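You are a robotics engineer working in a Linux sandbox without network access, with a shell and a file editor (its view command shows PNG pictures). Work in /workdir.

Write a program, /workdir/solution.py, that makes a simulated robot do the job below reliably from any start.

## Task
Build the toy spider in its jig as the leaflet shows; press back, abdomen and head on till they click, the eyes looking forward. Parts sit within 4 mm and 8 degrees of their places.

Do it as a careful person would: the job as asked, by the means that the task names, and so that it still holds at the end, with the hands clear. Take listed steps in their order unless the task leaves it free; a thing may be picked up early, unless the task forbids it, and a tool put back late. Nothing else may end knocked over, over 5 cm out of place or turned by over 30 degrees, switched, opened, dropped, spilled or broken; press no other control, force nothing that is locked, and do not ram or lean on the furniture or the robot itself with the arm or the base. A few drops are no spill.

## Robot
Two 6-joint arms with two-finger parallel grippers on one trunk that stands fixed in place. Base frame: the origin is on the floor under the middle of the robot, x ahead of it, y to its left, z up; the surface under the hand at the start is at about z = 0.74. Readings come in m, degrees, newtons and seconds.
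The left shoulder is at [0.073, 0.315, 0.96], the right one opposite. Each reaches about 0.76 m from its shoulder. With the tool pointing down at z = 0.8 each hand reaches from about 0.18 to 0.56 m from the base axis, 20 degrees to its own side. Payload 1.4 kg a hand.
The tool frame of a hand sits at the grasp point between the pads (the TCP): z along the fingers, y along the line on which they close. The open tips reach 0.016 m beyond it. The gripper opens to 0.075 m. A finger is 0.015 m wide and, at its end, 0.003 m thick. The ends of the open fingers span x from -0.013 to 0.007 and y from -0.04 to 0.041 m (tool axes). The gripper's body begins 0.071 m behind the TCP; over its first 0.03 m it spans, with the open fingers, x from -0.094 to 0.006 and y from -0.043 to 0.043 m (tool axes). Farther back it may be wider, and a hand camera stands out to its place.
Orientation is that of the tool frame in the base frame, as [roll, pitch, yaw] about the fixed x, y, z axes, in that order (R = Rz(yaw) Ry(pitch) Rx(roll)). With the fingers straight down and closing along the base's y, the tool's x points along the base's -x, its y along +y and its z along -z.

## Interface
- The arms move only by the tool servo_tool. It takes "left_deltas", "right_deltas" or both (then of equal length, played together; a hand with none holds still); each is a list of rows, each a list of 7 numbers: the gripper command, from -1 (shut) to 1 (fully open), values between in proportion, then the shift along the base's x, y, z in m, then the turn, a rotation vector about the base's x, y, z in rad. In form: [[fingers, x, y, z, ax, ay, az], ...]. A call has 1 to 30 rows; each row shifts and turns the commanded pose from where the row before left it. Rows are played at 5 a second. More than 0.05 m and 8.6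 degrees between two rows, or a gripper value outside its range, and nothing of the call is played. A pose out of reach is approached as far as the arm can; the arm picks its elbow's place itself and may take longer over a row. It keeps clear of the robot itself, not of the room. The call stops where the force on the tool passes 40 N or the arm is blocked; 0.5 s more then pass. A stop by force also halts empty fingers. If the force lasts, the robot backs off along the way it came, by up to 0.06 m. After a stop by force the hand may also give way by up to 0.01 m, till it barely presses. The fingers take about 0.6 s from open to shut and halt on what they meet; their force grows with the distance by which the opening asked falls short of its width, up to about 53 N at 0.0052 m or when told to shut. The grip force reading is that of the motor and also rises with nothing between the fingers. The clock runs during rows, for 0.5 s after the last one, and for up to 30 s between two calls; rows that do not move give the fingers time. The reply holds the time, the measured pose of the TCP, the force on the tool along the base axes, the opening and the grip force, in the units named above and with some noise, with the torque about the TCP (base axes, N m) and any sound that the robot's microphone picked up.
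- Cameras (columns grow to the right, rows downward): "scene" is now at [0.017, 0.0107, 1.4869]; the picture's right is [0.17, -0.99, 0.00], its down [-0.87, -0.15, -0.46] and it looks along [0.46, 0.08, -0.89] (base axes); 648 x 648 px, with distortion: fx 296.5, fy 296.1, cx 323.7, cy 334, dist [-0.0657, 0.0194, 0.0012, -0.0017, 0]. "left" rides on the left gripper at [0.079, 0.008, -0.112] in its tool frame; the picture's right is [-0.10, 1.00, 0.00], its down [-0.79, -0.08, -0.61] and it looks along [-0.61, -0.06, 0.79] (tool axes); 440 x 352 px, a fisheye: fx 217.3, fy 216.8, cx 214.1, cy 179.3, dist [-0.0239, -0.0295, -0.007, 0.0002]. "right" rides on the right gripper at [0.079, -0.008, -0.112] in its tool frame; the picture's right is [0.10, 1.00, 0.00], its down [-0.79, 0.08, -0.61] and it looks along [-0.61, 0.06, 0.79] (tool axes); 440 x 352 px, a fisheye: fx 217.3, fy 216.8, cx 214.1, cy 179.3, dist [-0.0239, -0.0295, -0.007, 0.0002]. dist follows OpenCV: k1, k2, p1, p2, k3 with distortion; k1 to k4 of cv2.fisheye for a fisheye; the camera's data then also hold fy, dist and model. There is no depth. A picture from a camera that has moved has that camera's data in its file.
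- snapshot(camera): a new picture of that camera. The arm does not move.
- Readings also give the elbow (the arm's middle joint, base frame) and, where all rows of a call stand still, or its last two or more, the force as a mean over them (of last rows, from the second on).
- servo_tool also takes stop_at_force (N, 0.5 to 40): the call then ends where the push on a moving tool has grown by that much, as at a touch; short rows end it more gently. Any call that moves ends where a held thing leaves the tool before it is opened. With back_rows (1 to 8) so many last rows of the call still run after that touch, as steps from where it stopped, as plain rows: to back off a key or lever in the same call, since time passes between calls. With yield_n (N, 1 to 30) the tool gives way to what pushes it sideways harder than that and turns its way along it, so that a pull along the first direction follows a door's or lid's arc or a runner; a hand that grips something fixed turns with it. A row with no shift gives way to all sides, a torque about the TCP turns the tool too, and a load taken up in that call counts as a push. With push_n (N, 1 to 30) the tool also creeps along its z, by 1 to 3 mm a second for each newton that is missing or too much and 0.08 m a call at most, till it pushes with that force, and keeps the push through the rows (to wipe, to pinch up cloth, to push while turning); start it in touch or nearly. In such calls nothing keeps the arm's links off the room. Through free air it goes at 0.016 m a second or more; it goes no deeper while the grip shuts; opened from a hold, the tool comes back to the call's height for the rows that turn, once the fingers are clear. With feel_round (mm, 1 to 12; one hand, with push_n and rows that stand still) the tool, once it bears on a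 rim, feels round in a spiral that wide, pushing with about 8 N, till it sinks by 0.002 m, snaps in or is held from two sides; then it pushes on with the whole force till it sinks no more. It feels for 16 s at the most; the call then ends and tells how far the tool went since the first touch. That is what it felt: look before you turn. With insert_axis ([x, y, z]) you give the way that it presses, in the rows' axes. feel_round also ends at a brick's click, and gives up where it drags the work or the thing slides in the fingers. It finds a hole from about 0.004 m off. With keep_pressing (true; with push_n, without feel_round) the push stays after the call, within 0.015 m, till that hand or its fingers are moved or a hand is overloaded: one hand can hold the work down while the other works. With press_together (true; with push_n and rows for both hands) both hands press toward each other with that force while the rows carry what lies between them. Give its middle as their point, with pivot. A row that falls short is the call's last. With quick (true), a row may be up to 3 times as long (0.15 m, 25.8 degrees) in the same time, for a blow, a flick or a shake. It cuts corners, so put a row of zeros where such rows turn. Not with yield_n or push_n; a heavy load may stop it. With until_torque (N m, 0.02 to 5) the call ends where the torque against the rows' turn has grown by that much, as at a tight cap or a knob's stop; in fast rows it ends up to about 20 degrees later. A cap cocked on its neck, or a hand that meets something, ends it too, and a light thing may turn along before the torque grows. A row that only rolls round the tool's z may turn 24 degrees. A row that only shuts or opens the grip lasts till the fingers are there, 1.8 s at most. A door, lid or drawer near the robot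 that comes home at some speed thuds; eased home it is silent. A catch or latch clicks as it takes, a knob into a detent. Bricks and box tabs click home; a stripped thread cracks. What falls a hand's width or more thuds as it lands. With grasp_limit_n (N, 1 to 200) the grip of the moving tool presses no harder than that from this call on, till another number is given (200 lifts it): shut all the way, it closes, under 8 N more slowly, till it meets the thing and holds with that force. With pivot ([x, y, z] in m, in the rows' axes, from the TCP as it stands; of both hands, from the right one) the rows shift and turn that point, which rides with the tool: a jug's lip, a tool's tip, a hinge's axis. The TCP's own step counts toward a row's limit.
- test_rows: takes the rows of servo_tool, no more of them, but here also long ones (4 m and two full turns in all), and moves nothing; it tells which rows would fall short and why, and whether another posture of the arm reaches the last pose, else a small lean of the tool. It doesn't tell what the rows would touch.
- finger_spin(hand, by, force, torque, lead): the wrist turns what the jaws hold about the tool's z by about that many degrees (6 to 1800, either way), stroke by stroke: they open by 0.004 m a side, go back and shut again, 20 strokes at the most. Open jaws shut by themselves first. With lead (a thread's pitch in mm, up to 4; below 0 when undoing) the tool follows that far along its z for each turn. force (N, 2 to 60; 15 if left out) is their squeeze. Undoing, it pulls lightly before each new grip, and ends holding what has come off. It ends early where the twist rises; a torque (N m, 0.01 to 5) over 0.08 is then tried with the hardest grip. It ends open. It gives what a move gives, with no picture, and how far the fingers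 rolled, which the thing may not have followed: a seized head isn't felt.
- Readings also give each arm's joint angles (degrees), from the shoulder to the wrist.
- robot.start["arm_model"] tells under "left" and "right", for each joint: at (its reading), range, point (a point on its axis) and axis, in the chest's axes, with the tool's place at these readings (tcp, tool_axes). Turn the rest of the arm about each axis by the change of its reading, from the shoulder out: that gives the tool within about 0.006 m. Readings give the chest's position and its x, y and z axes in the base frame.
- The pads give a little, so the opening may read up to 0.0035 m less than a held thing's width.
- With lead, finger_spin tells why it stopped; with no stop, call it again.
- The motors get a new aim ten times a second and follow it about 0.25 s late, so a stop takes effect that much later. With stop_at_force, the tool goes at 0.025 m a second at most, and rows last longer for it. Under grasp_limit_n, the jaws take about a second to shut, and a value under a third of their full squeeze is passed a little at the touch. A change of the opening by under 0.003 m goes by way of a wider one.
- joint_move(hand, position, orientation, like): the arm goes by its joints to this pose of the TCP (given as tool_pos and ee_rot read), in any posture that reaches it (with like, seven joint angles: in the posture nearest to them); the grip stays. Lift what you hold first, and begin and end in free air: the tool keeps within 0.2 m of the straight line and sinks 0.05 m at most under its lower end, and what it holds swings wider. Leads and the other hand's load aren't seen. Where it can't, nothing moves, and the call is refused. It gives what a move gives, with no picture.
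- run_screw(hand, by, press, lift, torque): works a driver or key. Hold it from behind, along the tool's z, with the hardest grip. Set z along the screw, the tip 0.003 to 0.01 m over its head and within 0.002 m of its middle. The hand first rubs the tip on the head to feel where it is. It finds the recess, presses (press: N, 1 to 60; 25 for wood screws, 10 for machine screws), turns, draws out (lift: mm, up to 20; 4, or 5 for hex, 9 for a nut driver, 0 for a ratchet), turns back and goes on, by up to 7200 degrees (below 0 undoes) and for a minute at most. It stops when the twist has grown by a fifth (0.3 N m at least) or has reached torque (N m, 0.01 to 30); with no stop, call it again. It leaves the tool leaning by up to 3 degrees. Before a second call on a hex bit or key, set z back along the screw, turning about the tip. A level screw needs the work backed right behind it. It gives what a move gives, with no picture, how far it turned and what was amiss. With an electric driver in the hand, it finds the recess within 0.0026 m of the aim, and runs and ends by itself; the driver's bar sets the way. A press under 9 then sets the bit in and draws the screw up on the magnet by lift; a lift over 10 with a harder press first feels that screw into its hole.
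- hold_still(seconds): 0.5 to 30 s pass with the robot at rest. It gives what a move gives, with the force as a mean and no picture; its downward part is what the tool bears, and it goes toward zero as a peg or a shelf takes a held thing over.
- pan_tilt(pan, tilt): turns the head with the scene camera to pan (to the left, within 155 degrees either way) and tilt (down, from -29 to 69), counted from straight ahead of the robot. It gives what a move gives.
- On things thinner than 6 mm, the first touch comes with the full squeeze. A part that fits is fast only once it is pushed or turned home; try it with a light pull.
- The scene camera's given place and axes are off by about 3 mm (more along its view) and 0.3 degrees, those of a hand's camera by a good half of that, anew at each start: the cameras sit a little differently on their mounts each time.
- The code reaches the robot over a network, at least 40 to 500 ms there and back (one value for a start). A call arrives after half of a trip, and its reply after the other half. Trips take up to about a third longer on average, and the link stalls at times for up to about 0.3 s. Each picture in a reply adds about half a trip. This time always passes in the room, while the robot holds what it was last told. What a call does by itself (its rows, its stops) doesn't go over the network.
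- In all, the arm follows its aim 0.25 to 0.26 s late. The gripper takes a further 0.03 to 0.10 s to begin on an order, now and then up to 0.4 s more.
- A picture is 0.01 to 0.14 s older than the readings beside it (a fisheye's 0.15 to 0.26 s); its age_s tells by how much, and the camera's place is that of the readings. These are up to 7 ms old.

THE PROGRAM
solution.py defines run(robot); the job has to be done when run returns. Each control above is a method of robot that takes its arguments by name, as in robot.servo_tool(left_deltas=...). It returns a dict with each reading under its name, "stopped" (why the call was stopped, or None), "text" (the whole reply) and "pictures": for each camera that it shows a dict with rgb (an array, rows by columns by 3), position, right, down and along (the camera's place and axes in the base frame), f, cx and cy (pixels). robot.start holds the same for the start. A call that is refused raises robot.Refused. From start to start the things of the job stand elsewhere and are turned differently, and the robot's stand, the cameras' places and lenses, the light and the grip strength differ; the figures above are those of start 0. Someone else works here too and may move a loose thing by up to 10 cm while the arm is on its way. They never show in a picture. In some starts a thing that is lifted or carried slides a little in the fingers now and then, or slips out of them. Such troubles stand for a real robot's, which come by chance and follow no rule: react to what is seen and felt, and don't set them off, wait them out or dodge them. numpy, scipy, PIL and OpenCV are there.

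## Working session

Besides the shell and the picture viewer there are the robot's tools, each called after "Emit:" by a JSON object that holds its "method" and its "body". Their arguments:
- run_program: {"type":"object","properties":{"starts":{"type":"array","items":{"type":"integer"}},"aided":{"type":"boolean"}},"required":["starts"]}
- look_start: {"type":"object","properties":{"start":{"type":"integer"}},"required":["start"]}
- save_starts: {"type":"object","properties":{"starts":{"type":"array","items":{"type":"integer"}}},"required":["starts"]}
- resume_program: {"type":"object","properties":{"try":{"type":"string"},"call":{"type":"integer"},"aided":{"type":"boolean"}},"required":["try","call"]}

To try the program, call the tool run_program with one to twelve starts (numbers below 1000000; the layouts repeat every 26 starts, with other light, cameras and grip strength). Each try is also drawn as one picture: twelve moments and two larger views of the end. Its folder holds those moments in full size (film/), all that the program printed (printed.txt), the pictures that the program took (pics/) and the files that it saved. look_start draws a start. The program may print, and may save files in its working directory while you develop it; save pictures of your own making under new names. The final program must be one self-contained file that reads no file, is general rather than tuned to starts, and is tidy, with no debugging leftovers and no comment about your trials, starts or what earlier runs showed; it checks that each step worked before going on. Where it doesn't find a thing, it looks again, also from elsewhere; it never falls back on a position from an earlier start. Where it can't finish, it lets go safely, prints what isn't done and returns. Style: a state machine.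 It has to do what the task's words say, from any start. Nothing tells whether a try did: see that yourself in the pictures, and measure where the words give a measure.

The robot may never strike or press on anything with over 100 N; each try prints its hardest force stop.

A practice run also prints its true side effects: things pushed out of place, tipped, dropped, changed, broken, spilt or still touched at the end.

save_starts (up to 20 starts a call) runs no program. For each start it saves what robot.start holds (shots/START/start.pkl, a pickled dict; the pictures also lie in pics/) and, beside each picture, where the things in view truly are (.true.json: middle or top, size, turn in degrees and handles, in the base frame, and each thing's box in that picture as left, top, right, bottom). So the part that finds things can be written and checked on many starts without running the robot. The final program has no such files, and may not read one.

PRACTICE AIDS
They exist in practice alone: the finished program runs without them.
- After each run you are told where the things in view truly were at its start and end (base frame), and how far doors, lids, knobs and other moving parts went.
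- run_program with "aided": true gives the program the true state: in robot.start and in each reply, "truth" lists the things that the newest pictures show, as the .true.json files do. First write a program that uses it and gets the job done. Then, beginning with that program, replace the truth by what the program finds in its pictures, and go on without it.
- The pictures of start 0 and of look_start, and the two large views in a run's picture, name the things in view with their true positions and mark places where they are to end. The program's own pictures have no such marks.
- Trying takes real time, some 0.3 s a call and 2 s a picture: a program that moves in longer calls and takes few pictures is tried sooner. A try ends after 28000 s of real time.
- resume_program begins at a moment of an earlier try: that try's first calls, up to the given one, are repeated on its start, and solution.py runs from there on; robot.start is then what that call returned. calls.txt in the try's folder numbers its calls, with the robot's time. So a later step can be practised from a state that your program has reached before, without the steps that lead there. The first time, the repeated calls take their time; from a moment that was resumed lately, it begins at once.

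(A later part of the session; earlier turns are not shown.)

```bash
cd /workdir && cat src/f_*.py src/g_*.py
```

```text
# ---------------------------------------------------------------- finding things in pictures

def spread(shift, turn):
    """Standard deviations of a pose, from mm and degrees (one number or one for each axis)."""
    return np.maximum(np.r_[np.broadcast_to(shift, 3) * MM, np.broadcast_to(turn, 3) * DEG], 1e-7)


FIXED = spread(0, 0)
EDGE_NOISE = 0.8    # pixels; generous, since neighbouring samples err alike


def outline_of(picture, thing, scene, most=500):
    others = solids_in(picture, [t for t in scene if t is not thing])
    return Outline(picture, thing.shape.solid, inv(picture.pose) @ thing.pose, others, most)


def adjust(views, things, scene, reaches=(3, 1.5, 1.5)):
    """Move cameras and things till the things' outlines lie on the edges in the pictures.

    `views` and `things` map each picture and thing to the spread of its present pose; the rest of
    `scene` only hides them. Returns, for each thing, the share of its outline that was found.
    """
    movers = {**views, **things}
    first = {m: m.pose for m in movers}
    columns = {m: np.arange(6) + 6 * i for i, m in enumerate(movers)}
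    prior = np.concatenate(list(movers.values())) ** -2
    scene = list(things) + [t for t in scene if t not in things]
    for reach in reaches:
        outlines = {(v, t): outline_of(v, t, scene) for v in views for t in things}
        for (view, thing), outline in outlines.items():
            outline.match(inv(view.pose) @ thing.pose, reach)
        for _ in range(4):
            gone = np.concatenate([twist(inv(first[m] @ m.pivot) @ m.pose @ m.pivot) for m in movers])
            H, g = np.diag(prior), prior * gone
            for (view, thing), outline in outlines.items():
                T = inv(view.pose) @ thing.pose
                misses, points = outline.misses(T), apply(T, outline.points)
                slope = np.stack([outline.misses(shifted(T, 1e-5 * e)) - misses for e in np.eye(3)], 1) / 1e-5
                J = np.hstack([sign * np.c_[slope @ F[:3, :3], np.cross(points - F[:3, 3], slope) @ F[:3, :3]]
                               for sign, F in ((-1, view.pivot), (1, T @ thing.pivot))])
                weight = outline.weight / (1 + (3 * misses / reach) ** 2) / EDGE_NOISE ** 2
                both = np.r_[columns[view], columns[thing]]
                H[np.ix_(both, both)] += J.T @ (J * weight[:, None])
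                g[both] += J.T @ (weight * misses)
            step = -np.linalg.solve(H, g)
            for m in movers:
                m.pose = m.pose @ m.pivot @ nudge(step[columns[m]]) @ inv(m.pivot)
    trace(outlines)  # dbg
    return {t: sum(outlines[v, t].hits(inv(v.pose) @ t.pose) for v in views)
            / (5 + sum(len(outlines[v, t]) for v in views)) for t in things}


def rate(picture, things, scene, motions, blur=1.5, most=60):
    """How well the things would suit the picture after each of many small motions in the room."""
    to_camera = inv(picture.pose)
    scene = list(things) + [t for t in scene if t not in things]
    return np.mean([outline_of(picture, t, scene, most).scores(to_camera @ motions @ t.pose, blur) for t in things], 0)


def steps(span, step):
    return np.arange(-int(span / step), int(span / step) + 1) * step


def motions_about(point, turns, shifts=(0, 0, 0)):
    """Every combination of a turn (rotation vectors) about a point and a shift."""
    R = Rotation.from_rotvec(np.reshape(turns, (-1, 3))).as_matrix()
    shifts = np.reshape(shifts, (-1, 3))
    motions = np.tile(np.eye(4), (len(R), len(shifts), 1, 1))
    motions[..., :3, :3] = R[:, None]
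    motions[..., :3, 3] = (point - R @ point)[:, None] + shifts
    return motions.reshape(-1, 4, 4)


def slides(point, span, step, turn=0.0, turn_step=1.0):
    """Motions on the table: shifts in mm, and turns in degrees about a point."""
    along = steps(span, step) * MM
    return motions_about(point, np.outer(steps(turn, turn_step) * DEG, UP), box(along, along, (0,)))


def snap_to(picture, things, scene, motions, blur=1.5):
    """Give the things whichever of the motions suits the picture best."""
    scores = rate(picture, things, scene, motions, blur)
    for thing in things:
        thing.pose = motions[scores.argmax()] @ thing.pose
    return scores.max()


def table_tint(picture):
    """The tint of the table cloth, which covers most of the ground before the robot."""
    spots = picture.project(apply(inv(picture.pose), box(steps(0.2, 0.02) + 0.45, steps(0.4, 0.02), (TABLE_Z,))))
    return np.median(picture.sample(picture.tints(1.0), spots[picture.covers(spots)]), axis=0)


def looks(picture, colour, strictness=1.0):
    """A mask of the pixels that may have this colour."""
    light, red, blue = np.moveaxis(picture.tints(1.0) - table_tint(picture), -1, 0) / strictness
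    masks = {WOOD: (red > 0.13) & (blue < 0.05), PURPLE: (red > 0.15) & (blue > 0.25),
             BLACK: (light < -0.25) & (np.abs(red * strictness - 0.15) < 0.3),
             ORANGE: (red > 0.4) & (blue < 0.05), GREEN: (red < -0.15) & (blue < -0.12)}
    return masks[colour].astype(np.float32)


def solids_in(picture, scene):
    return [(t.shape.solid, inv(picture.pose) @ t.pose) for t in scene] + picture.hidden_by


def best_apart(scores, items, alike, keep):
    """The few best items of which no two are alike."""
    chosen, order = [], np.argsort(-np.asarray(scores))
    while len(order) and len(chosen) < keep:
        chosen.append(items[order[0]])
        order = order[~alike(items[order], chosen[-1])]
    return chosen


def sweep(picture, shape, scene, step, turn_step, keep=4):
    """Seek an upright thing anywhere on the table, in steps of mm and degrees; returns the best few."""
    to_camera = inv(picture.pose)
    mask = looks(picture, shape.colour)
    places = box(steps(0.34, step * MM) + 0.5, steps(0.66, step * MM), (TABLE_Z + shape.heart[2],))
    for radius, count, least, most in ((0.2, 3, 0.3, 1), (0.55, 8, 0.5, 1), (1.7, 12, 0, 0.5)):
        spots = picture.project(apply(to_camera, places[:, None] + ring(radius * shape.radius, n=count)))
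        share = (picture.sample(mask, spots) * picture.covers(spots)).mean(1)
        places = places[(share >= least) & (share <= most)]
    depth, colour, _ = cast(solids_in(picture, scene), unit(apply(to_camera, places)))
    places = places[(depth > norm(apply(to_camera, places))) & (colour != shape.colour)]
    tiles, found = np.floor(places[:, :2] / 0.15) @ (1, 100), []
    for tile in np.unique(tiles):
        here = places[tiles == tile]
        middle = here.mean(0)
        motions = motions_about(middle, np.outer(steps(0 if shape.round else 2, 1) * turn_step * DEG, UP), here - middle)
        for yaw in np.arange(0, 1 if shape.round else 360, 5 * turn_step) * DEG:
            T = upright(middle, yaw) @ pose(p=-shape.heart)
            scores = rate(picture, [Thing(shape, T)], scene, motions, most=40)
            found += [(scores[i], Thing(shape, motions[i] @ T)) for i in np.argsort(-scores)[:40]]
    best = []
    for _, thing in sorted(found, key=lambda item: -item[0]):
        if len(best) < keep and all(norm(thing.heart - b.heart) > 0.025 or thing.pose[:3, 0] @ b.pose[:3, 0] < 0.5
                                    for b in best):
            best.append(thing)
    return best


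def directions(count):
    """Unit vectors spread evenly to all sides."""
    z, turn = 1 - (2 * np.arange(count) + 1) / count, np.arange(count) * np.pi * (3 - 5 ** 0.5)
    return np.c_[np.sqrt(1 - z * z) * np.cos(turn), np.sqrt(1 - z * z) * np.sin(turn), z]


class Hunt:
    """Seeks a part that may lie any way up, by its colour in pictures from several places."""

    def __init__(self, pictures, shape, scene):
        self.pictures, self.shape, self.masks = pictures, shape, []
        for picture in pictures:
            mask = looks(picture, shape.colour, 1.6)
            rows, cols = np.nonzero(mask)
            if len(rows):
                known = cast(solids_in(picture, scene), picture.rays(np.c_[cols, rows]))[1]
                mask[rows, cols] = ~np.isin(known, (shape.colour, HOLE, ROBOT)) & picture.covers(np.c_[cols, rows], 12)
            self.masks.append(cv2.GaussianBlur(mask, (0, 0), 2.0 if shape.is_leg else 1.2))
        if shape.is_leg:
            self.points, self.signs = thinned(shape.cloud, 6 * MM) - shape.heart, 1
        else:
            ways = directions(250)
            depth, colour = np.hstack([shape.solid.cast(shape.heart + 0.1 * way, -way[None]) for way in ways])
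            self.points, self.signs = (0.1 - depth[:, None]) * ways, np.where(colour == shape.colour, 1, -1)

    def colour_at(self, points):
        """From -1 to 1, in each picture, whether some points of the room show the part's colour."""
        return np.array([2 * picture.sample(mask, picture.project(apply(inv(picture.pose), points))) - 1
                         for picture, mask in zip(self.pictures, self.masks)])

    def suits(self, turns, hearts):
        """How well the part's colours suit the pictures at many poses."""
        points = self.points @ turns.transpose(0, 2, 1)
        total = 0
        for picture, seen in zip(self.pictures, self.colour_at(points + hearts[:, None])):
            shown = 1 if self.shape.is_leg else 4 * np.maximum(unit(points) @ unit(picture.pose[:3, 3] - hearts[0]), 0)
            total += (seen * shown * self.signs).mean(1) / len(self.pictures)
        return total

    def hearts(self, around):
        """The likeliest places of the part's heart."""
        places = box(around[0] + steps(0.2, 3 * MM), around[1] + steps(0.2, 3 * MM),
                     TABLE_Z + np.arange(0.8 * min(self.shape.radius, self.shape.heart[2]), 0.07, 3 * MM))
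        ways, radius = directions(14), self.shape.radius
        places = places[np.max([self.colour_at(places + 0.2 * radius * way) for way in ways[::3]], 0).min(0) > 0]
        ball_ = radius * np.vstack([0.5 * ways, 0.9 * directions(40)])
        scores = self.colour_at(places[:, None] + ball_).mean(2).min(0)
        good = scores > max(-0.2, scores.max(initial=0) - 0.6)
        return best_apart(scores[good], places[good], lambda a, b: norm(a - b) < 1.2 * radius, 8 if self.shape.is_leg else 2)

    def poses(self, around):
        """The likeliest poses of the part, each with its score."""
        spins = [rot(UP * spin * DEG) for spin in range(0, 1 if self.shape.round else 360, 12)]
        turns = np.array([facing(way) @ spins for way in directions(250)]).reshape(-1, 3, 3)
        found = []
        for heart in self.hearts(around):
            scores = self.suits(turns, heart[None])
            for R in best_apart(scores, turns, lambda a, b: (a * b).sum((1, 2)) > 2.5, 3 if self.shape.is_leg else 12):
                found.append(self.climb(R, heart))
        return sorted(found, key=lambda item: -item[0])[:12]

    def climb(self, R, heart):
        """Improve a pose by ever smaller steps."""
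        ways = np.vstack([np.zeros(6), np.eye(6), -np.eye(6)])
        for size in np.repeat((1, 0.5, 0.25), 6):
            tried = ways * spread(2 * size, 6 * size)
            turns, hearts = Rotation.from_rotvec(tried[:, 3:]).as_matrix() @ R, heart + tried[:, :3]
            scores = self.suits(turns, hearts)
            R, heart = turns[scores.argmax()], hearts[scores.argmax()]
        return scores.max(), pose(R, heart - R @ self.shape.heart)


# ---------------------------------------------------------------- one arm

WIDE = 0.075                        # the jaws' full opening
SAFE_Z = TABLE_Z + 0.085            # whatever stays above this height passes over the kit
TRUNK = np.array([0.175, 0.915])    # x and z of the upper front edge of the robot's trunk, with a little room
SLACK = np.array([1.0, 1.0, 1.5, 0.7, 1.3, 1.3]) * DEG      # more than each joint's friction and play take up


class Trouble(Exception):
    """A step did not work; `lost` is a thing that has to be found anew."""

    def __init__(self, text, lost=None):
        super().__init__(text)
        self.lost = lost


def hand_parts(opening):
    """The shapes of the hand with their poses in the tool's frame."""
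    fingers = [(shape, pose(p=EY * side * opening / 2)) for side, shape in FINGERS.items()]
    return fingers + [(PALM, np.eye(4)), (CAMERA, np.eye(4))]


HAND_CORNERS = thinned(np.vstack([apply(T, shape.solid.corners) for shape, T in hand_parts(WIDE)]), 8 * MM)


def difference(A, B):
    """The shift and the turn, along the room's axes, that lead from pose B to pose A."""
    return np.r_[A[:3, 3] - B[:3, 3], rotvec(A[:3, :3] @ B[:3, :3].T)]


def intrusion(leaflet, points, margin):
    """How far some points must draw back to keep a margin from the leaflet."""
    x, y, z = apply(inv(leaflet.pose), points).T
    depth, half, height = LEAFLET_SIZE * MM
    return np.max((x - z * depth / height + margin)[(np.abs(y) < half + margin) & (z < height + margin)], initial=0)


class Arm:
    """Moves by true poses. It learns from sightings how its readings err, and from these how it trails."""

    def __init__(self, robot, name):
        self.robot, self.name, self.kin = robot, name, Kinematics(robot.start, name)
        self.error = np.zeros(9)                # of the joint readings, then of the base's place
        self.doubt = np.diag(np.r_[np.full(6, 2.5 * DEG), np.full(3, 6 * MM)] ** 2)
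        self.trails = []                        # joint angles, and how far the tool came to rest from its command there
        self.sighted_at, self.leaflet, self.parked, self.clicked = None, None, False, False
        self.held, self.in_hand, self.held_width, self.opening = None, np.eye(4), 0.0, WIDE
        self.take(robot.start)
        self.command = self.read
        self.mount = inv(self.read) @ Picture(robot.start["pictures"][name]).pose

    def take(self, reply):
        self.reply = reply
        self.listen(reply)
        turn = Rotation.from_euler("xyz", reply[self.name + "_ee_rot"], degrees=True)
        self.read = pose(turn.as_matrix(), reply[self.name + "_tool_pos"])
        self.joints, self.width = self.kin.inverse(self.read), reply[self.name + "_width"]
        self.push = reply.get(self.name + "_mean force", reply[self.name + "_force"])[2]
        self.update()

    def listen(self, reply):
        sounds = [line for line in reply.get("text", "").splitlines() if "heard" in line]
        self.clicked |= any("snap" in line or "click" in line for line in sounds)

    def update(self):
        self.pose = shifted(self.kin.forward(self.joints + self.error[:6])[0], self.error[6:])
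        if self.held:
            self.held.pose = self.pose @ self.in_hand

    def correct(self, T):
        """Learn that the tool truly stands at T."""
        travel = 0.0 if self.sighted_at is None else norm(self.joints - self.sighted_at)
        self.doubt[:6, :6] += np.eye(6) * (0.15 * DEG + 0.008 * travel) ** 2
        J = np.c_[self.kin.forward(self.joints + self.error[:6])[1], np.eye(6)[:, :3]]
        gain = self.doubt @ J.T @ np.linalg.inv(J @ self.doubt @ J.T + np.diag(spread(0.1, 0.05) ** 2))
        for _ in range(4):
            self.error += gain @ difference(T, self.pose)
            self.update()
        self.doubt -= gain @ J @ self.doubt
        self.sighted_at = self.joints

    def joints_for(self, poses):
        return self.kin.inverse(pose(p=-self.error[6:]) @ poses) - self.error[:6]

    def margin(self, poses):
        """How far inside its reach the arm is at some tool poses and on the way down to them."""
        poses = np.reshape(poses, (-1, 4, 4))
        x, z = (poses[:, i, :3] @ HAND_CORNERS.T + poses[:, i, 3:] - edge for i, edge in zip((0, 2), TRUNK))
        margins = [self.kin.margin(pose(p=UP * up - self.error[6:]) @ poses, self.error[:6]) for up in (0, 0.07)]
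        return np.min(margins + [np.maximum(x, z).min(1) / (2 * MM)], 0)

    def strain(self, poses):
        """What it costs to work at some tool poses, near the end of the reach or with the wrist rolled far."""
        roll = np.abs(self.kin.inverse(poses)[..., 5]).ravel()
        return 2 * roll + np.interp(self.margin(poses), (0, 4, 14), (60, 7, 0), left=np.inf)

    def trail(self, q):
        """How far the tool will rest from its command, judging by the nearest postures so far."""
        if not self.trails:
            return np.zeros(6)
        postures, trails = map(np.array, zip(*self.trails))
        return np.average(trails, 0, (norm(postures - q) ** 2 + (6 * DEG) ** 2) ** -2)

    def play(self, rows):
        """Play rows of shift and turn, and tell whether they all went through."""
        for first in range(0, len(rows), 30):
            grip = np.clip(2 * self.opening / WIDE - 1, -1, 1)
            deltas = [[float(v) for v in (grip, *row)] for row in rows[first:first + 30]]
            self.take(self.robot.servo_tool(**{self.name + "_deltas": deltas}))
            halted = bool(self.reply["stopped"]) or "out of reach" in self.reply["text"]
            if halted:
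                self.command = self.read
            if self.held and (self.width < 0.6 * self.held_width or "left the tool" in self.reply["text"]):
                part, self.held = self.held, None
                raise Trouble(f"the {part.shape.name} slipped out of the fingers", part)
            if halted:
                return False
        return True

    def through(self, path, step, rest):
        """Command a path of joint readings, in straight rows of at most `step` (for all or for each), then rest."""
        rows = []
        for q, most in zip(path, np.broadcast_to(step, len(path))):
            T, trail = self.kin.forward(q)[0], self.trail(q)
            goal = pose(rot(trail[3:]) @ T[:3, :3], T[:3, 3] + trail[:3])
            change = difference(goal, self.command)
            count = int(max(norm(change[:3]) / most, norm(change[3:]) / (7 * DEG))) + 1
            rows += [change / count] * count
            self.command = goal
        self.parked = False
        return self.play(rows + [np.zeros(6)] * rest)

    def move(self, *poses, step=4 * MM, rest=1):
        return self.through(self.joints_for(np.array(poses)), step, rest)

    def grip(self, opening):
        self.opening = opening
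        self.play([np.zeros(6)] * 2)

    def above(self, T):
        """A tool pose raised till hand and load pass over the kit, and kept off the leaflet and the trunk."""
        load = [apply(self.in_hand, self.held.shape.cloud)] if self.held else []
        points = apply(T, np.vstack([HAND_CORNERS] + load))
        shift = UP * max(0.0, SAFE_Z - points[:, 2].min())
        shift += EX * np.max(TRUNK[0] + 0.01 - points[(points + shift)[:, 2] < TRUNK[1] + 0.01, 0], initial=0)
        if self.leaflet:
            shift -= EX * intrusion(self.leaflet, points + shift, 0.025)
        return shifted(T, shift)

    def travel(self, T):
        """Rise, then swing over the kit till the tool stands above T."""
        first, last = self.kin.inverse([self.above(self.pose), self.above(T)])
        count = int(np.abs((last - first) / (3, 5, 6, 6, 6, 6)).max() / DEG) + 2
        path = [self.above(self.kin.forward(q)[0]) for q in np.linspace(first, last, count)]
        if not self.move(*path, step=0.04) and norm(self.pose[:3, 3] - path[-1][:3, 3]) > 0.03:
            raise Trouble(f"the {self.name} arm was held up on its way")

    def settle(self, T, back=UP):
        """Come to rest at T, always from the same side, so that friction and play repeat."""
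        start, goal = self.joints_for(np.array([shifted(T, back * 0.01), T]))
        run_up = start + SLACK * np.r_[1, np.sign(start - goal)[1:4], 1, 1]
        if self.through([start, run_up, run_up, start, goal], np.array([12, 10, 10, 6, 4]) * MM, 1):
            self.trails.append((goal, difference(self.command, self.read)))
        note("settle", difference(T, self.pose) / spread(1, 1), self.push)  # dbg

    def park(self):
        if not self.parked:
            aside = (0.2, 0.16 * np.sign(self.kin.base[1]), 0.04)
            self.travel(pose(np.diag([-1.0, 1, -1]), self.kin.base + aside))
            self.parked = True

    def hover_over(self, point, height):
        """Go where the hand's camera looks down at a point."""
        out = unit((point - self.kin.base) * (1, 1, 0))
        across = np.cross(UP, out)
        poses = np.array([self.above(pose(rot(-across * lean * DEG) @ np.c_[-out, across, -UP],
                                          point + UP * height - out * (0.04 + short)))
                          for short in np.arange(0, 0.4, 0.02) for lean in range(0, 41, 10)])
        T = poses[np.minimum(self.margin(poses), 12).argmax()]
        self.travel(shifted(T, UP * 0.01))
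        self.settle(T)

    def look(self):
        reply = self.robot.snapshot(camera=self.name)
        self.listen(reply)
        picture = Picture(reply["pictures"][self.name])
        picture.pose, picture.pivot = self.pose @ self.mount, inv(self.mount)
        picture.hidden_by = [(shape.solid, picture.pivot @ T) for shape, T in hand_parts(self.width)[:3]]
        return picture

    def find_mount(self):
        """Learn where the camera sits on the hand from the outline of the fingers."""
        for opening, doubt in ((WIDE, 2.0), (0.02, 0.5)):
            self.grip(opening)
            picture = self.look()
            picture.pose, picture.pivot, picture.hidden_by = self.mount, np.eye(4), []
            parts = [Thing(*part) for part in hand_parts(self.width)[:3]]
            adjust({picture: spread(doubt, doubt / 10)}, {part: FIXED for part in parts[:2]}, parts, (5, 3, 1.5))
            note("mount", twist(inv(self.mount) @ picture.pose) / spread(1, 1))  # dbg
            self.mount = picture.pose
```

```bash
cd /workdir && cat src/h_*.py src/i_*.py
```

```text
# ---------------------------------------------------------------- grasps and ways

class Grasp(collections.namedtuple("Grasp", "pose point width cost")):
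    """The tool's pose in a part's frame, and the point of the part that lies between the pads."""

    @classmethod
    def at(cls, point, closing, pointing, spot, width, cost):
        """The jaws close along `closing` and point along `pointing`; `spot` is the point in the tool's frame (mm)."""
        R = np.c_[np.cross(closing, pointing), closing, pointing]
        return cls(pose(R, point - R @ spot * MM), point, width, cost)

    @property
    def opening_before(self):
        return min(WIDE, self.width + (0.012 if self.width < 0.02 else 0.02))

    @property
    def opening_after(self):
        return self.width + 0.007


def leg_grasps(shape):
    """Best across the rim of the knee, which shows the leg from its side; else by the knee's faces or the shin."""
    knee, hip = shape.heart, HIP * MM
    shin, thigh = unit(shape.ankle - knee), unit(hip - knee)
    fork = unit(shin + thigh)
    rim = np.cross(fork, EY)
    for flip, lean in itertools.product((1, -1), steps(60, 5)):
        c, s, cost = np.cos(lean * DEG), np.sin(lean * DEG), abs(lean) / 3 + max(0, abs(lean) - 50) / 2
        depth = 7.8 * c - np.hypot(2.8 * s, 4.2 * c)        # any deeper, the tips would meet thigh and shin
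        yield Grasp.at(knee, flip * rim, rot(rim * lean * DEG) @ fork, (-1.5, 0, 16 - depth), 0.014, cost)
        yield Grasp.at(knee, flip * EY, rot(EY * lean * DEG) @ -UP, (-3, 0, 6), 0.012, cost + 25)
        for slant in (-15, 0, 15):
            R = rot(shin * lean * DEG) @ rot(EY * slant * DEG)
            yield Grasp.at((knee + shape.ankle) / 2 + 1.5 * MM * shin, flip * R @ EY, R @ np.cross(EY, shin),
                           (-3.5, 0, 10), 0.006, cost + abs(slant) / 3 + 33)
    for flip, face, limb, slant in itertools.product((1, -1), (EY, -EY), (shin, thigh), steps(40, 10)):     # as it lies
        closing = flip * np.cross(EY, limb)
        yield Grasp.at(knee + 0.019 * limb, closing, rot(closing * slant * DEG) @ face,
                       (-1.5, 0, 13.3 + abs(slant) / 20), 0.006, abs(slant) / 3 + 80)


def round_grasps(shape):
    """Across the widest part, by the very tips where the hand lies flat to reach far; the head best by its ears."""
    kinds = [(lean, (-3.5, 0, 6), 0) for lean in steps(45, 5) if shape is not BACK]
    kinds += [(lean, (-1.5, 0, 12), 5) for lean in steps(45, 5)]
    kinds += [(side * lean, (-1.5, 0, z), extra) for side in (1, -1)
              for lean, z, extra in ((48, 12, 5), (51, 12, 5), (54, 12, 5), (57, 12, 5), (55, 15, 20), (59, 15, 20))]
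    for yaw, (lean, spot, extra) in itertools.product(np.arange(0, 360, 10), kinds):
        closing = level(yaw * DEG)
        cost = abs(lean) / 3 + extra + (shape is HEAD) * 20 * (1 + closing[1])
        yield Grasp.at(shape.heart, closing, rot(closing * lean * DEG) @ -UP, spot, 2 * shape.radius, cost)


GRASPS = {shape: list((leg_grasps if shape.is_leg else round_grasps)(shape))
          for shape in (SHORT_LEG, LONG_LEG, BACK, ABDOMEN, HEAD)}


def grasps_for(shape, T):
    """The grasps for a part at pose T. A round one that has tumbled is taken along the axis that rights it."""
    if shape.is_leg:
        return GRASPS[shape]
    tip = motions_about(shape.heart, rotvec(facing(T[2, :3])))[0]
    grasps = [grasp._replace(pose=tip @ grasp.pose) for grasp in GRASPS[shape]]
    return [grasp for grasp in grasps if abs(grasp.pose[2, 1]) < (0.1 if shape is BACK else 0.3)]


def way_out(T):
    """The steepest direction in which open jaws can leave what lies between them."""
    return unit(UP - T[:3, 1] * T[2, 1])


def turned(T, shape, step=10):
    """A part's pose, turned to all sides."""
    return motions_about(apply(T, shape.heart), np.outer(np.arange(0, 360, step) * DEG, UP)) @ T


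def laid(shape, up, spot):
    """The poses, to all sides, of a part on the table with this direction of its own pointing up."""
    R = facing(up).T
    x, y, _ = spot - R @ shape.heart
    return turned(pose(R, (x, y, TABLE_Z - (shape.solid.corners @ up).min())), shape, 30)


ROOMY = 4 * MM
Move = collections.namedtuple("Move", "cost arm part grasp goal")


class Planner:
    """Finds the arm and the grasp that take one part somewhere."""

    def __init__(self, arms, bench, part, to_come=()):
        self.arms, self.bench, self.part, self.known = arms, bench, part, {}
        self.cloud = np.vstack([apply(t.pose, t.shape.cloud) for t in (*bench.things, *to_come) if t is not part])

    def room(self, T, opening):
        """How much more room the hand has at a pose than it needs."""
        if intrusion(self.bench.leaflet, apply(T, HAND_CORNERS), 8 * MM) > 0:
            return -1.0
        points, spare = apply(inv(T), self.cloud[norm(self.cloud - T[:3, 3]) < 0.2]), ROOMY
        for (shape, P), need in zip(hand_parts(opening), (0.5 * MM, 0.5 * MM, 4.5 * MM, 3 * MM)):
            corners = apply(P, shape.solid.corners)
            if apply(T, corners)[:, 2].min() - TABLE_Z < need or spare < 0:
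                return -1.0
            near = points[(np.maximum(corners.min(0) - points, points - corners.max(0)) < need + spare).all(1)]
            spare = min(spare, shape.solid.distance(apply(inv(P), near)).min(initial=1) - need)
        return spare

    def cramp(self, T, opening):
        """What it costs that the hand has little room at a pose or on its way out of it."""
        key = (*T[:3].round(3).flat, opening)
            out, spare = way_out(T) * 0.012, ROOMY
            for shift in (0 * UP, out, 2 * out, 2 * out + 0.025 * UP):
                if spare >= 0:
                    spare = min(spare, self.room(shifted(T, shift), opening))
            self.known[key] = 50 * (1 - spare / ROOMY) ** 2 if spare >= 0 else np.inf

    def move(self, start, goals, grasps=None, most=np.inf):
        """The cheapest move of the part from one pose to any of some others, or None."""
        grasps, goals = grasps or grasps_for(self.part.shape, start), np.reshape(goals, (-1, 4, 4))
        poses, options = np.array([grasp.pose for grasp in grasps]), []
        for arm in self.arms:
            first = arm.strain(start @ poses) + [grasp.cost for grasp in grasps]
            for tried in self.part.failed:
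                first += 60 * (np.trace(inv(tried) @ poses, axis1=1, axis2=2) > 3.85)
            usable = np.flatnonzero(first < most)
            costs = first[usable] + arm.strain(goals[:, None] @ poses[usable]).reshape(len(goals), len(usable))
            options += [Move(costs[i, j], arm, self.part, grasps[usable[j]], goals[i])
                        for i, j in np.argwhere(costs < most)]
        best = None
        for move in sorted(options, key=lambda option: option.cost):
            cost, grasp = move.cost, move.grasp
            for T, opening in ((start, grasp.opening_before), (move.goal, grasp.opening_after)):
                if cost < most:
                    cost += self.cramp(T @ grasp.pose, opening)
            if cost < most:
                best, most = move._replace(cost=cost), cost
        return best

    def free_spots(self):
        """A few places with room round them on the table before the jig, the handiest first."""
        x, y, _ = self.bench.belly.heart
        spots = box(np.arange(0.3, x, 0.02), y + steps(0.24, 0.02), (TABLE_Z,))
        room = cKDTree(self.cloud[:, :2]).query(spots[:, :2])[0] - 0.02 * self.part.shape.is_leg
        stretch = np.min([np.abs(norm((spots - arm.kin.base)[:, :2]) - 0.37) for arm in self.arms], 0)
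        chosen = []
        for i in np.argsort(stretch + 0.2 * np.abs(spots[:, 1]) - 2 * np.minimum(room, 0.09)):
            if room[i] > 0.05 and all(norm(spots[i] - other) > 0.07 for other in chosen):
                chosen.append(spots[i])
        return chosen[:4]

    def detour(self, goals, most=np.inf):
        """The first move of a way to the goals that leads over the table, or None.

        A part that can't be laid right side up at once is tipped as far that way as the hand can.
        """
        shape, now = self.part.shape, self.part.pose
        ways = []
        for spot, up in itertools.product(self.free_spots(), shape.rests):
            stops = [T for T in laid(shape, up, spot) if self.move(T, goals, most=most)]
            move = self.move(now, stops)
            if move:
                return move
            ways += [(spot, up)] * bool(stops)
        for short, (spot, up) in itertools.product(np.array([20, 50, 70, 80]) * DEG, ways):
            if up @ now[2, :3] < np.cos(short + 20 * DEG):
                tipped = laid(shape, rot(shape.tipping_axis(up, now[2, :3]) * short) @ up, spot)
                stops = (T for T in laid(shape, now[2, :3], spot) if self.move(T, tipped))
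                move = self.move(now, tipped) or self.move(now, list(stops))
                if move:
                    return move
        return None

    def aside(self, grasp):
        """A pose on the table in which the part, held by this grasp, can be laid down, or None."""
        shape = self.part.shape
        for up, spot in itertools.product((*shape.rests, self.part.pose[2, :3]), self.free_spots()):
            moves = list(filter(None, (self.move(T, T, [grasp]) for T in laid(shape, up, spot))))
            if moves:
                return min(moves, key=lambda move: move.cost).goal
        return None


# ---------------------------------------------------------------- what stands on the table

STANDING = spread((6, 6, 0.3), (0.2, 0.2, 4))
LYING = spread((6, 6, 0.3), 4)
IN_JIG = spread((0.7, 0.7, 0.05), (0.05, 0.05, 0.7))
IN_PLACE = spread(1.0, 2.5)
EYE_SPOTS = np.vstack(eyes([(4.0, 18.2)])) * MM


def without_spin(doubt, shape):
    """A round thing's turn about its own axis can't be seen."""
    return doubt * (1, 1, 1, 1, 1, 1e-3 if shape.round else 1)


class Bench:
    """The things on the table as last seen."""

    def __init__(self):
        self.things, self.belly, self.jig, self.leaflet = [], None, None, None
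        fillings = [list(zip((SHORT_LEG, SHORT_LEG, LONG_LEG, LONG_LEG), SLOTS[::order])) for order in (1, -1)]
        self.missing = [(RACK, fillings)] * 2 + [(shape, [[]]) for shape in (ABDOMEN, BACK, HEAD)]

    def of(self, shape):
        return [t for t in self.things if t.shape is shape]

    def on(self, base):
        return [t for t in self.things if t.base is base]

    def near(self, point, radius=0.22):
        return [t for t in self.things if norm(t.heart - point) < radius]

    def best_group(self, picture, groups, least):
        """Add whichever group of things suits the picture best, if it suits well enough."""
        scores = [snap_to(picture, g, self.near(g[0].heart), slides(g[0].heart, 6, 2, 4, 2), 1.0) for g in groups]
        note("found", groups and groups[0][0].shape.name, np.sort(scores)[::-1][:4] * 100)  # dbg
        if max(scores, default=0) < least:
            return None
        self.things += groups[np.argmax(scores)]
        return groups[np.argmax(scores)]

    def survey(self, picture):
        """Seek whatever is still missing in a picture of the whole table, and tell whether all is there."""
        if not self.belly:
            groups = [[t, Thing(JIG, t.pose)] for t in sweep(picture, BELLY, [], 5, 6, 8) if t.pose[0, 0] > 0]
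            if not self.best_group(picture, groups, 0.4):
                return False
            self.belly, self.jig = self.things
            self.leaflet = Thing(LEAFLET, shifted(self.jig.pose, EX * 0.21))
            shifts = box(steps(0.09, 0.006), steps(0.2, 0.008), (0,))
            snap_to(picture, [self.leaflet], [], motions_about(self.leaflet.heart, np.outer(steps(12, 2) * DEG, UP), shifts), 2)
        wanted, self.missing = self.missing, []
        for shape, fillings in wanted:
            found = sweep(picture, shape, self.things + [self.leaflet], *((7, 6, 4) if shape is RACK else (3, 12, 8)))
            groups = [self.filled(Thing(shape, t.pose @ upright((0, 0, 0), turn)), filling)
                      for t in found for turn in (0, np.pi) for filling in fillings]
            if not self.best_group(picture, groups, 0.3):
                self.missing.append((shape, fillings))
        return not self.missing

    @staticmethod
    def filled(base, filling):
        legs = [Thing(shape, None) for shape, _ in filling]
        for leg, (_, slot) in zip(legs, filling):
            leg.seat(base, slot)
        return [base] + legs

    def lose(self, thing):
        """Have the next survey seek a thing anew, with whatever stands in it."""
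        self.missing.append((thing.shape, [[(leg.shape, leg.place) for leg in self.on(thing)]]))
        self.things = [t for t in self.things if thing not in (t, t.base)]

    def sight_jig(self, arm, picture):
        """Correct the arm's pose by the jig, and find the belly in it."""
        first = arm.sighted_at is None
        eye, scene = picture.pose[:3, 3], [t for t in self.near(self.belly.heart) if t is not arm.held]
        if arm.held:
            picture.hidden_by.append((arm.held.shape.solid, picture.pivot @ arm.in_hand))
        swings = steps(9 if first else 3, 0.6) * DEG
        turns = box(swings, swings, steps(4 * first, 2) * DEG) @ facing(unit(self.belly.heart - eye)).T
        motions = motions_about(eye, turns)
        picture.pose = inv(motions[rate(picture, [self.belly, self.jig], scene, motions).argmax()]) @ picture.pose
        self.belly.pose = self.jig.pose
        adjust({picture: spread(8, 4)}, {self.jig: FIXED, self.belly: FIXED}, scene, (6, 4) if first else (4,))
        shares = adjust({picture: spread(3, 1.5)}, {self.jig: FIXED, self.belly: IN_JIG}, scene, (2.5, 1.5))
        T = picture.pose @ inv(arm.mount)
        note("jig", *shares.values(), difference(T, arm.pose) / spread(1, 1), "belly", difference(self.belly.pose, self.jig.pose)[[0, 1, 5]] / (MM, MM, DEG))  # dbg
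        if 2 * shares[self.jig] + shares[self.belly] < 1.5:
            raise Trouble("the jig was not recognised")
        arm.correct(T)

    def sight(self, arm, picture, thing):
        """Find a thing near where it was last seen, and correct the arm's pose by it. Tells whether it is there."""
        scene, legs, before = self.near(thing.heart), self.on(thing), thing.pose
        rack, standing = thing.shape is RACK, tilt(before) < 0.1 * DEG
        if thing.base:
            share = adjust({picture: spread(0.5, 0.2)}, {thing.base: FIXED, thing: IN_PLACE}, scene, (4, 2, 1.5))[thing]
        else:
            snap_to(picture, [thing] + legs, scene, slides(thing.heart, 16, 1.6, 6 * (rack or thing.shape.is_leg), 2))
            if standing and thing.shape is HEAD:
                self.find_eyes(picture, thing)
            thing.pivot = pose(thing.pose[:3, :3].T, thing.shape.heart)
            doubt = without_spin(STANDING, thing.shape) if standing else LYING
            share = adjust({picture: spread(2.5, 1) if rack else spread(1, 0.3)}, {thing: doubt}, scene, (5, 3, 1.5))[thing]
            if standing:
                thing.pose = upright((*thing.pose[:2, 3], before[2, 3]), heading(thing.pose[:, 0]))
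        T, there = picture.pose @ inv(arm.mount), share > (0.6 if rack else 0.45)
        note("loose", share, thing.shape.name, difference(T, arm.pose) / spread(1, 1), "part", difference(thing.pose, before) / spread(1, 1), truth_of(thing))  # dbg
        if there:
            arm.correct(T)
        else:
            thing.pose = before
        for leg in legs:
            leg.seat(thing, leg.place)
        return there

    def hunt(self, pictures, part, around):
        """Find a part that may lie any way up in some close pictures, and tell whether it was found."""
        scene = [t for t in self.near(around, 0.35) if t is not part]
        for picture in pictures:
            adjust({picture: spread(3, 1)}, {t: FIXED for t in scene if t.shape in (JIG, RACK)}, scene, (6, 3, 1.5))
        cameras, found = [picture.pose for picture in pictures], []
        for score, T in Hunt(pictures, part.shape, scene).poses(around):
            guess = Thing(part.shape, T)
            doubt = without_spin(spread(4, 10), part.shape)
            share = adjust({p: spread(0.5, 0.2) for p in pictures}, {guess: doubt}, scene, (4, 2.5, 1.5, 1))[guess]
            found.append((share + score, share, guess))
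            for picture, camera in zip(pictures, cameras):
                picture.pose = camera
        note("hunt", [(round(float(a), 2), round(float(b), 2), round(tilt(g.pose) / DEG)) for a, b, g in sorted(found, key=lambda item: -item[0])[:5]])  # dbg
        _, share, guess = max(found, key=lambda item: item[0], default=(0, 0, None))
        if share < 0.5:
            return False
        T = guess.pose
        if not part.shape.is_leg and tilt(T) < (8 if part.shape is BACK else 25) * DEG:
            T = upright(guess.heart - part.shape.heart, heading(T[:, 0]))
        part.pose = self.grounded(part.shape, T, scene)
        note("FOUND", tilt(part.pose) / DEG, (part.pose[2, 3] - T[2, 3]) / MM, truth_of(part))  # dbg
        return True

    @staticmethod
    def grounded(shape, T, scene):
        """A pose shifted up or down a little till the part rests on the table, the jig or a rack, if it nearly does."""
        def sunk(points):
            wood = [t.shape.solid.distance(apply(inv(t.pose), points)).min() for t in scene if t.shape.colour == WOOD]
            return points[:, 2].min() < TABLE_Z or min(wood, default=0) < -0.5 * MM

        free = [z for z in steps(6 * MM, 0.5 * MM) if not sunk(apply(T, shape.cloud) + UP * z)]
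        return shifted(T, UP * free[0]) if free and free[0] > -5.9 * MM else T

    @staticmethod
    def find_eyes(picture, head):
        """Turn the head till its eyes cover what is not green on it."""
        T = inv(picture.pose) @ head.pose
        redness = picture.tints(0.7)[..., 1]
        green = np.median(picture.sample(redness, picture.project(apply(T, ball(10) * MM + HEAD.heart))))
        turns, scores = steps(180, 5) * DEG, []
        for turn in turns:
            spots = apply(T @ upright((0, 0, 0), turn), EYE_SPOTS)
            shown = np.maximum(-(unit(spots - apply(T, HEAD.heart)) * unit(spots)).sum(1), 0)
            white = np.clip((picture.sample(redness, picture.project(spots)) - green) / 0.25 - 1, -1, 1)
            scores.append(np.mean(shown * white) - 0.003 * abs(turn))
        note("eyes", turns[np.argmax(scores)] / DEG, max(scores))  # dbg
        head.pose = head.pose @ upright((0, 0, 0), turns[np.argmax(scores)])

    def sight_held(self, arm, picture, grasp):
        """Find how the part lies in the fingers, where it may have slid, and tell whether it is seen there."""
        part, scene = arm.held, self.near(arm.held.heart)
        part.pivot = pose(grasp.pose[:3, :3], grasp.point)
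        before = shifted(part.pose, -arm.pose[:3, 1] * apply(arm.in_hand, grasp.point)[1])
        doubt = spread((1.0, 0.3, 1.0), 2.5 if part.shape.is_leg else (1, 2, 1))
        along, found = steps(14, 2) * MM, []
        slid = motions_about(apply(before, grasp.point), np.outer(steps(21, 3) * DEG, arm.pose[:3, 1]),
                             box(along, (0,), along) @ arm.pose[:3, :3].T)
        for motions in (np.eye(4)[None], slid):
            if max(found, default=(0,))[0] < 0.7:
                part.pose = before
                snap_to(picture, [part], scene, motions)
                share = adjust({picture: FIXED}, {part: doubt}, scene, (5, 3, 1.5))[part]
                found.append((share - 0.12 * len(found), len(found), part.pose))
        share, slide, T = max(found)
        note("held", share, twist(inv(arm.pose) @ T @ grasp.pose) / spread(1, 1), arm.width * 1000)  # dbg
        if slide: note("SLID", found[0][0], share)  # dbg
        part.pose = T if share > 0.3 else before
        arm.in_hand = inv(arm.pose) @ part.pose
        return share > 0.3

    def sight_fitted(self, picture, part):
        """Tell whether a part sits in its place on the belly; along the line of sight that shows less well."""
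        guess = Thing(part.shape, None)
        guess.seat(self.belly, part.place)
        home, scene = guess.pose, [t for t in self.near(guess.heart) if t is not part]
        share = adjust({picture: FIXED}, {guess: without_spin(spread((0.7, 0.7, 3), 2.5), part.shape)}, scene, (5, 3, 1.5))[guess]
        off, sight = difference(guess.pose, home), unit((home - picture.pose)[:3, 3])
        note("FITTED", part.shape.name, share, off / spread(1, 1), truth_of(guess))  # dbg
        return share > 0.35 and norm(off[:3] - 0.55 * sight * (off[:3] @ sight)) < 3 * MM and norm(off[3:]) < 7 * DEG
```

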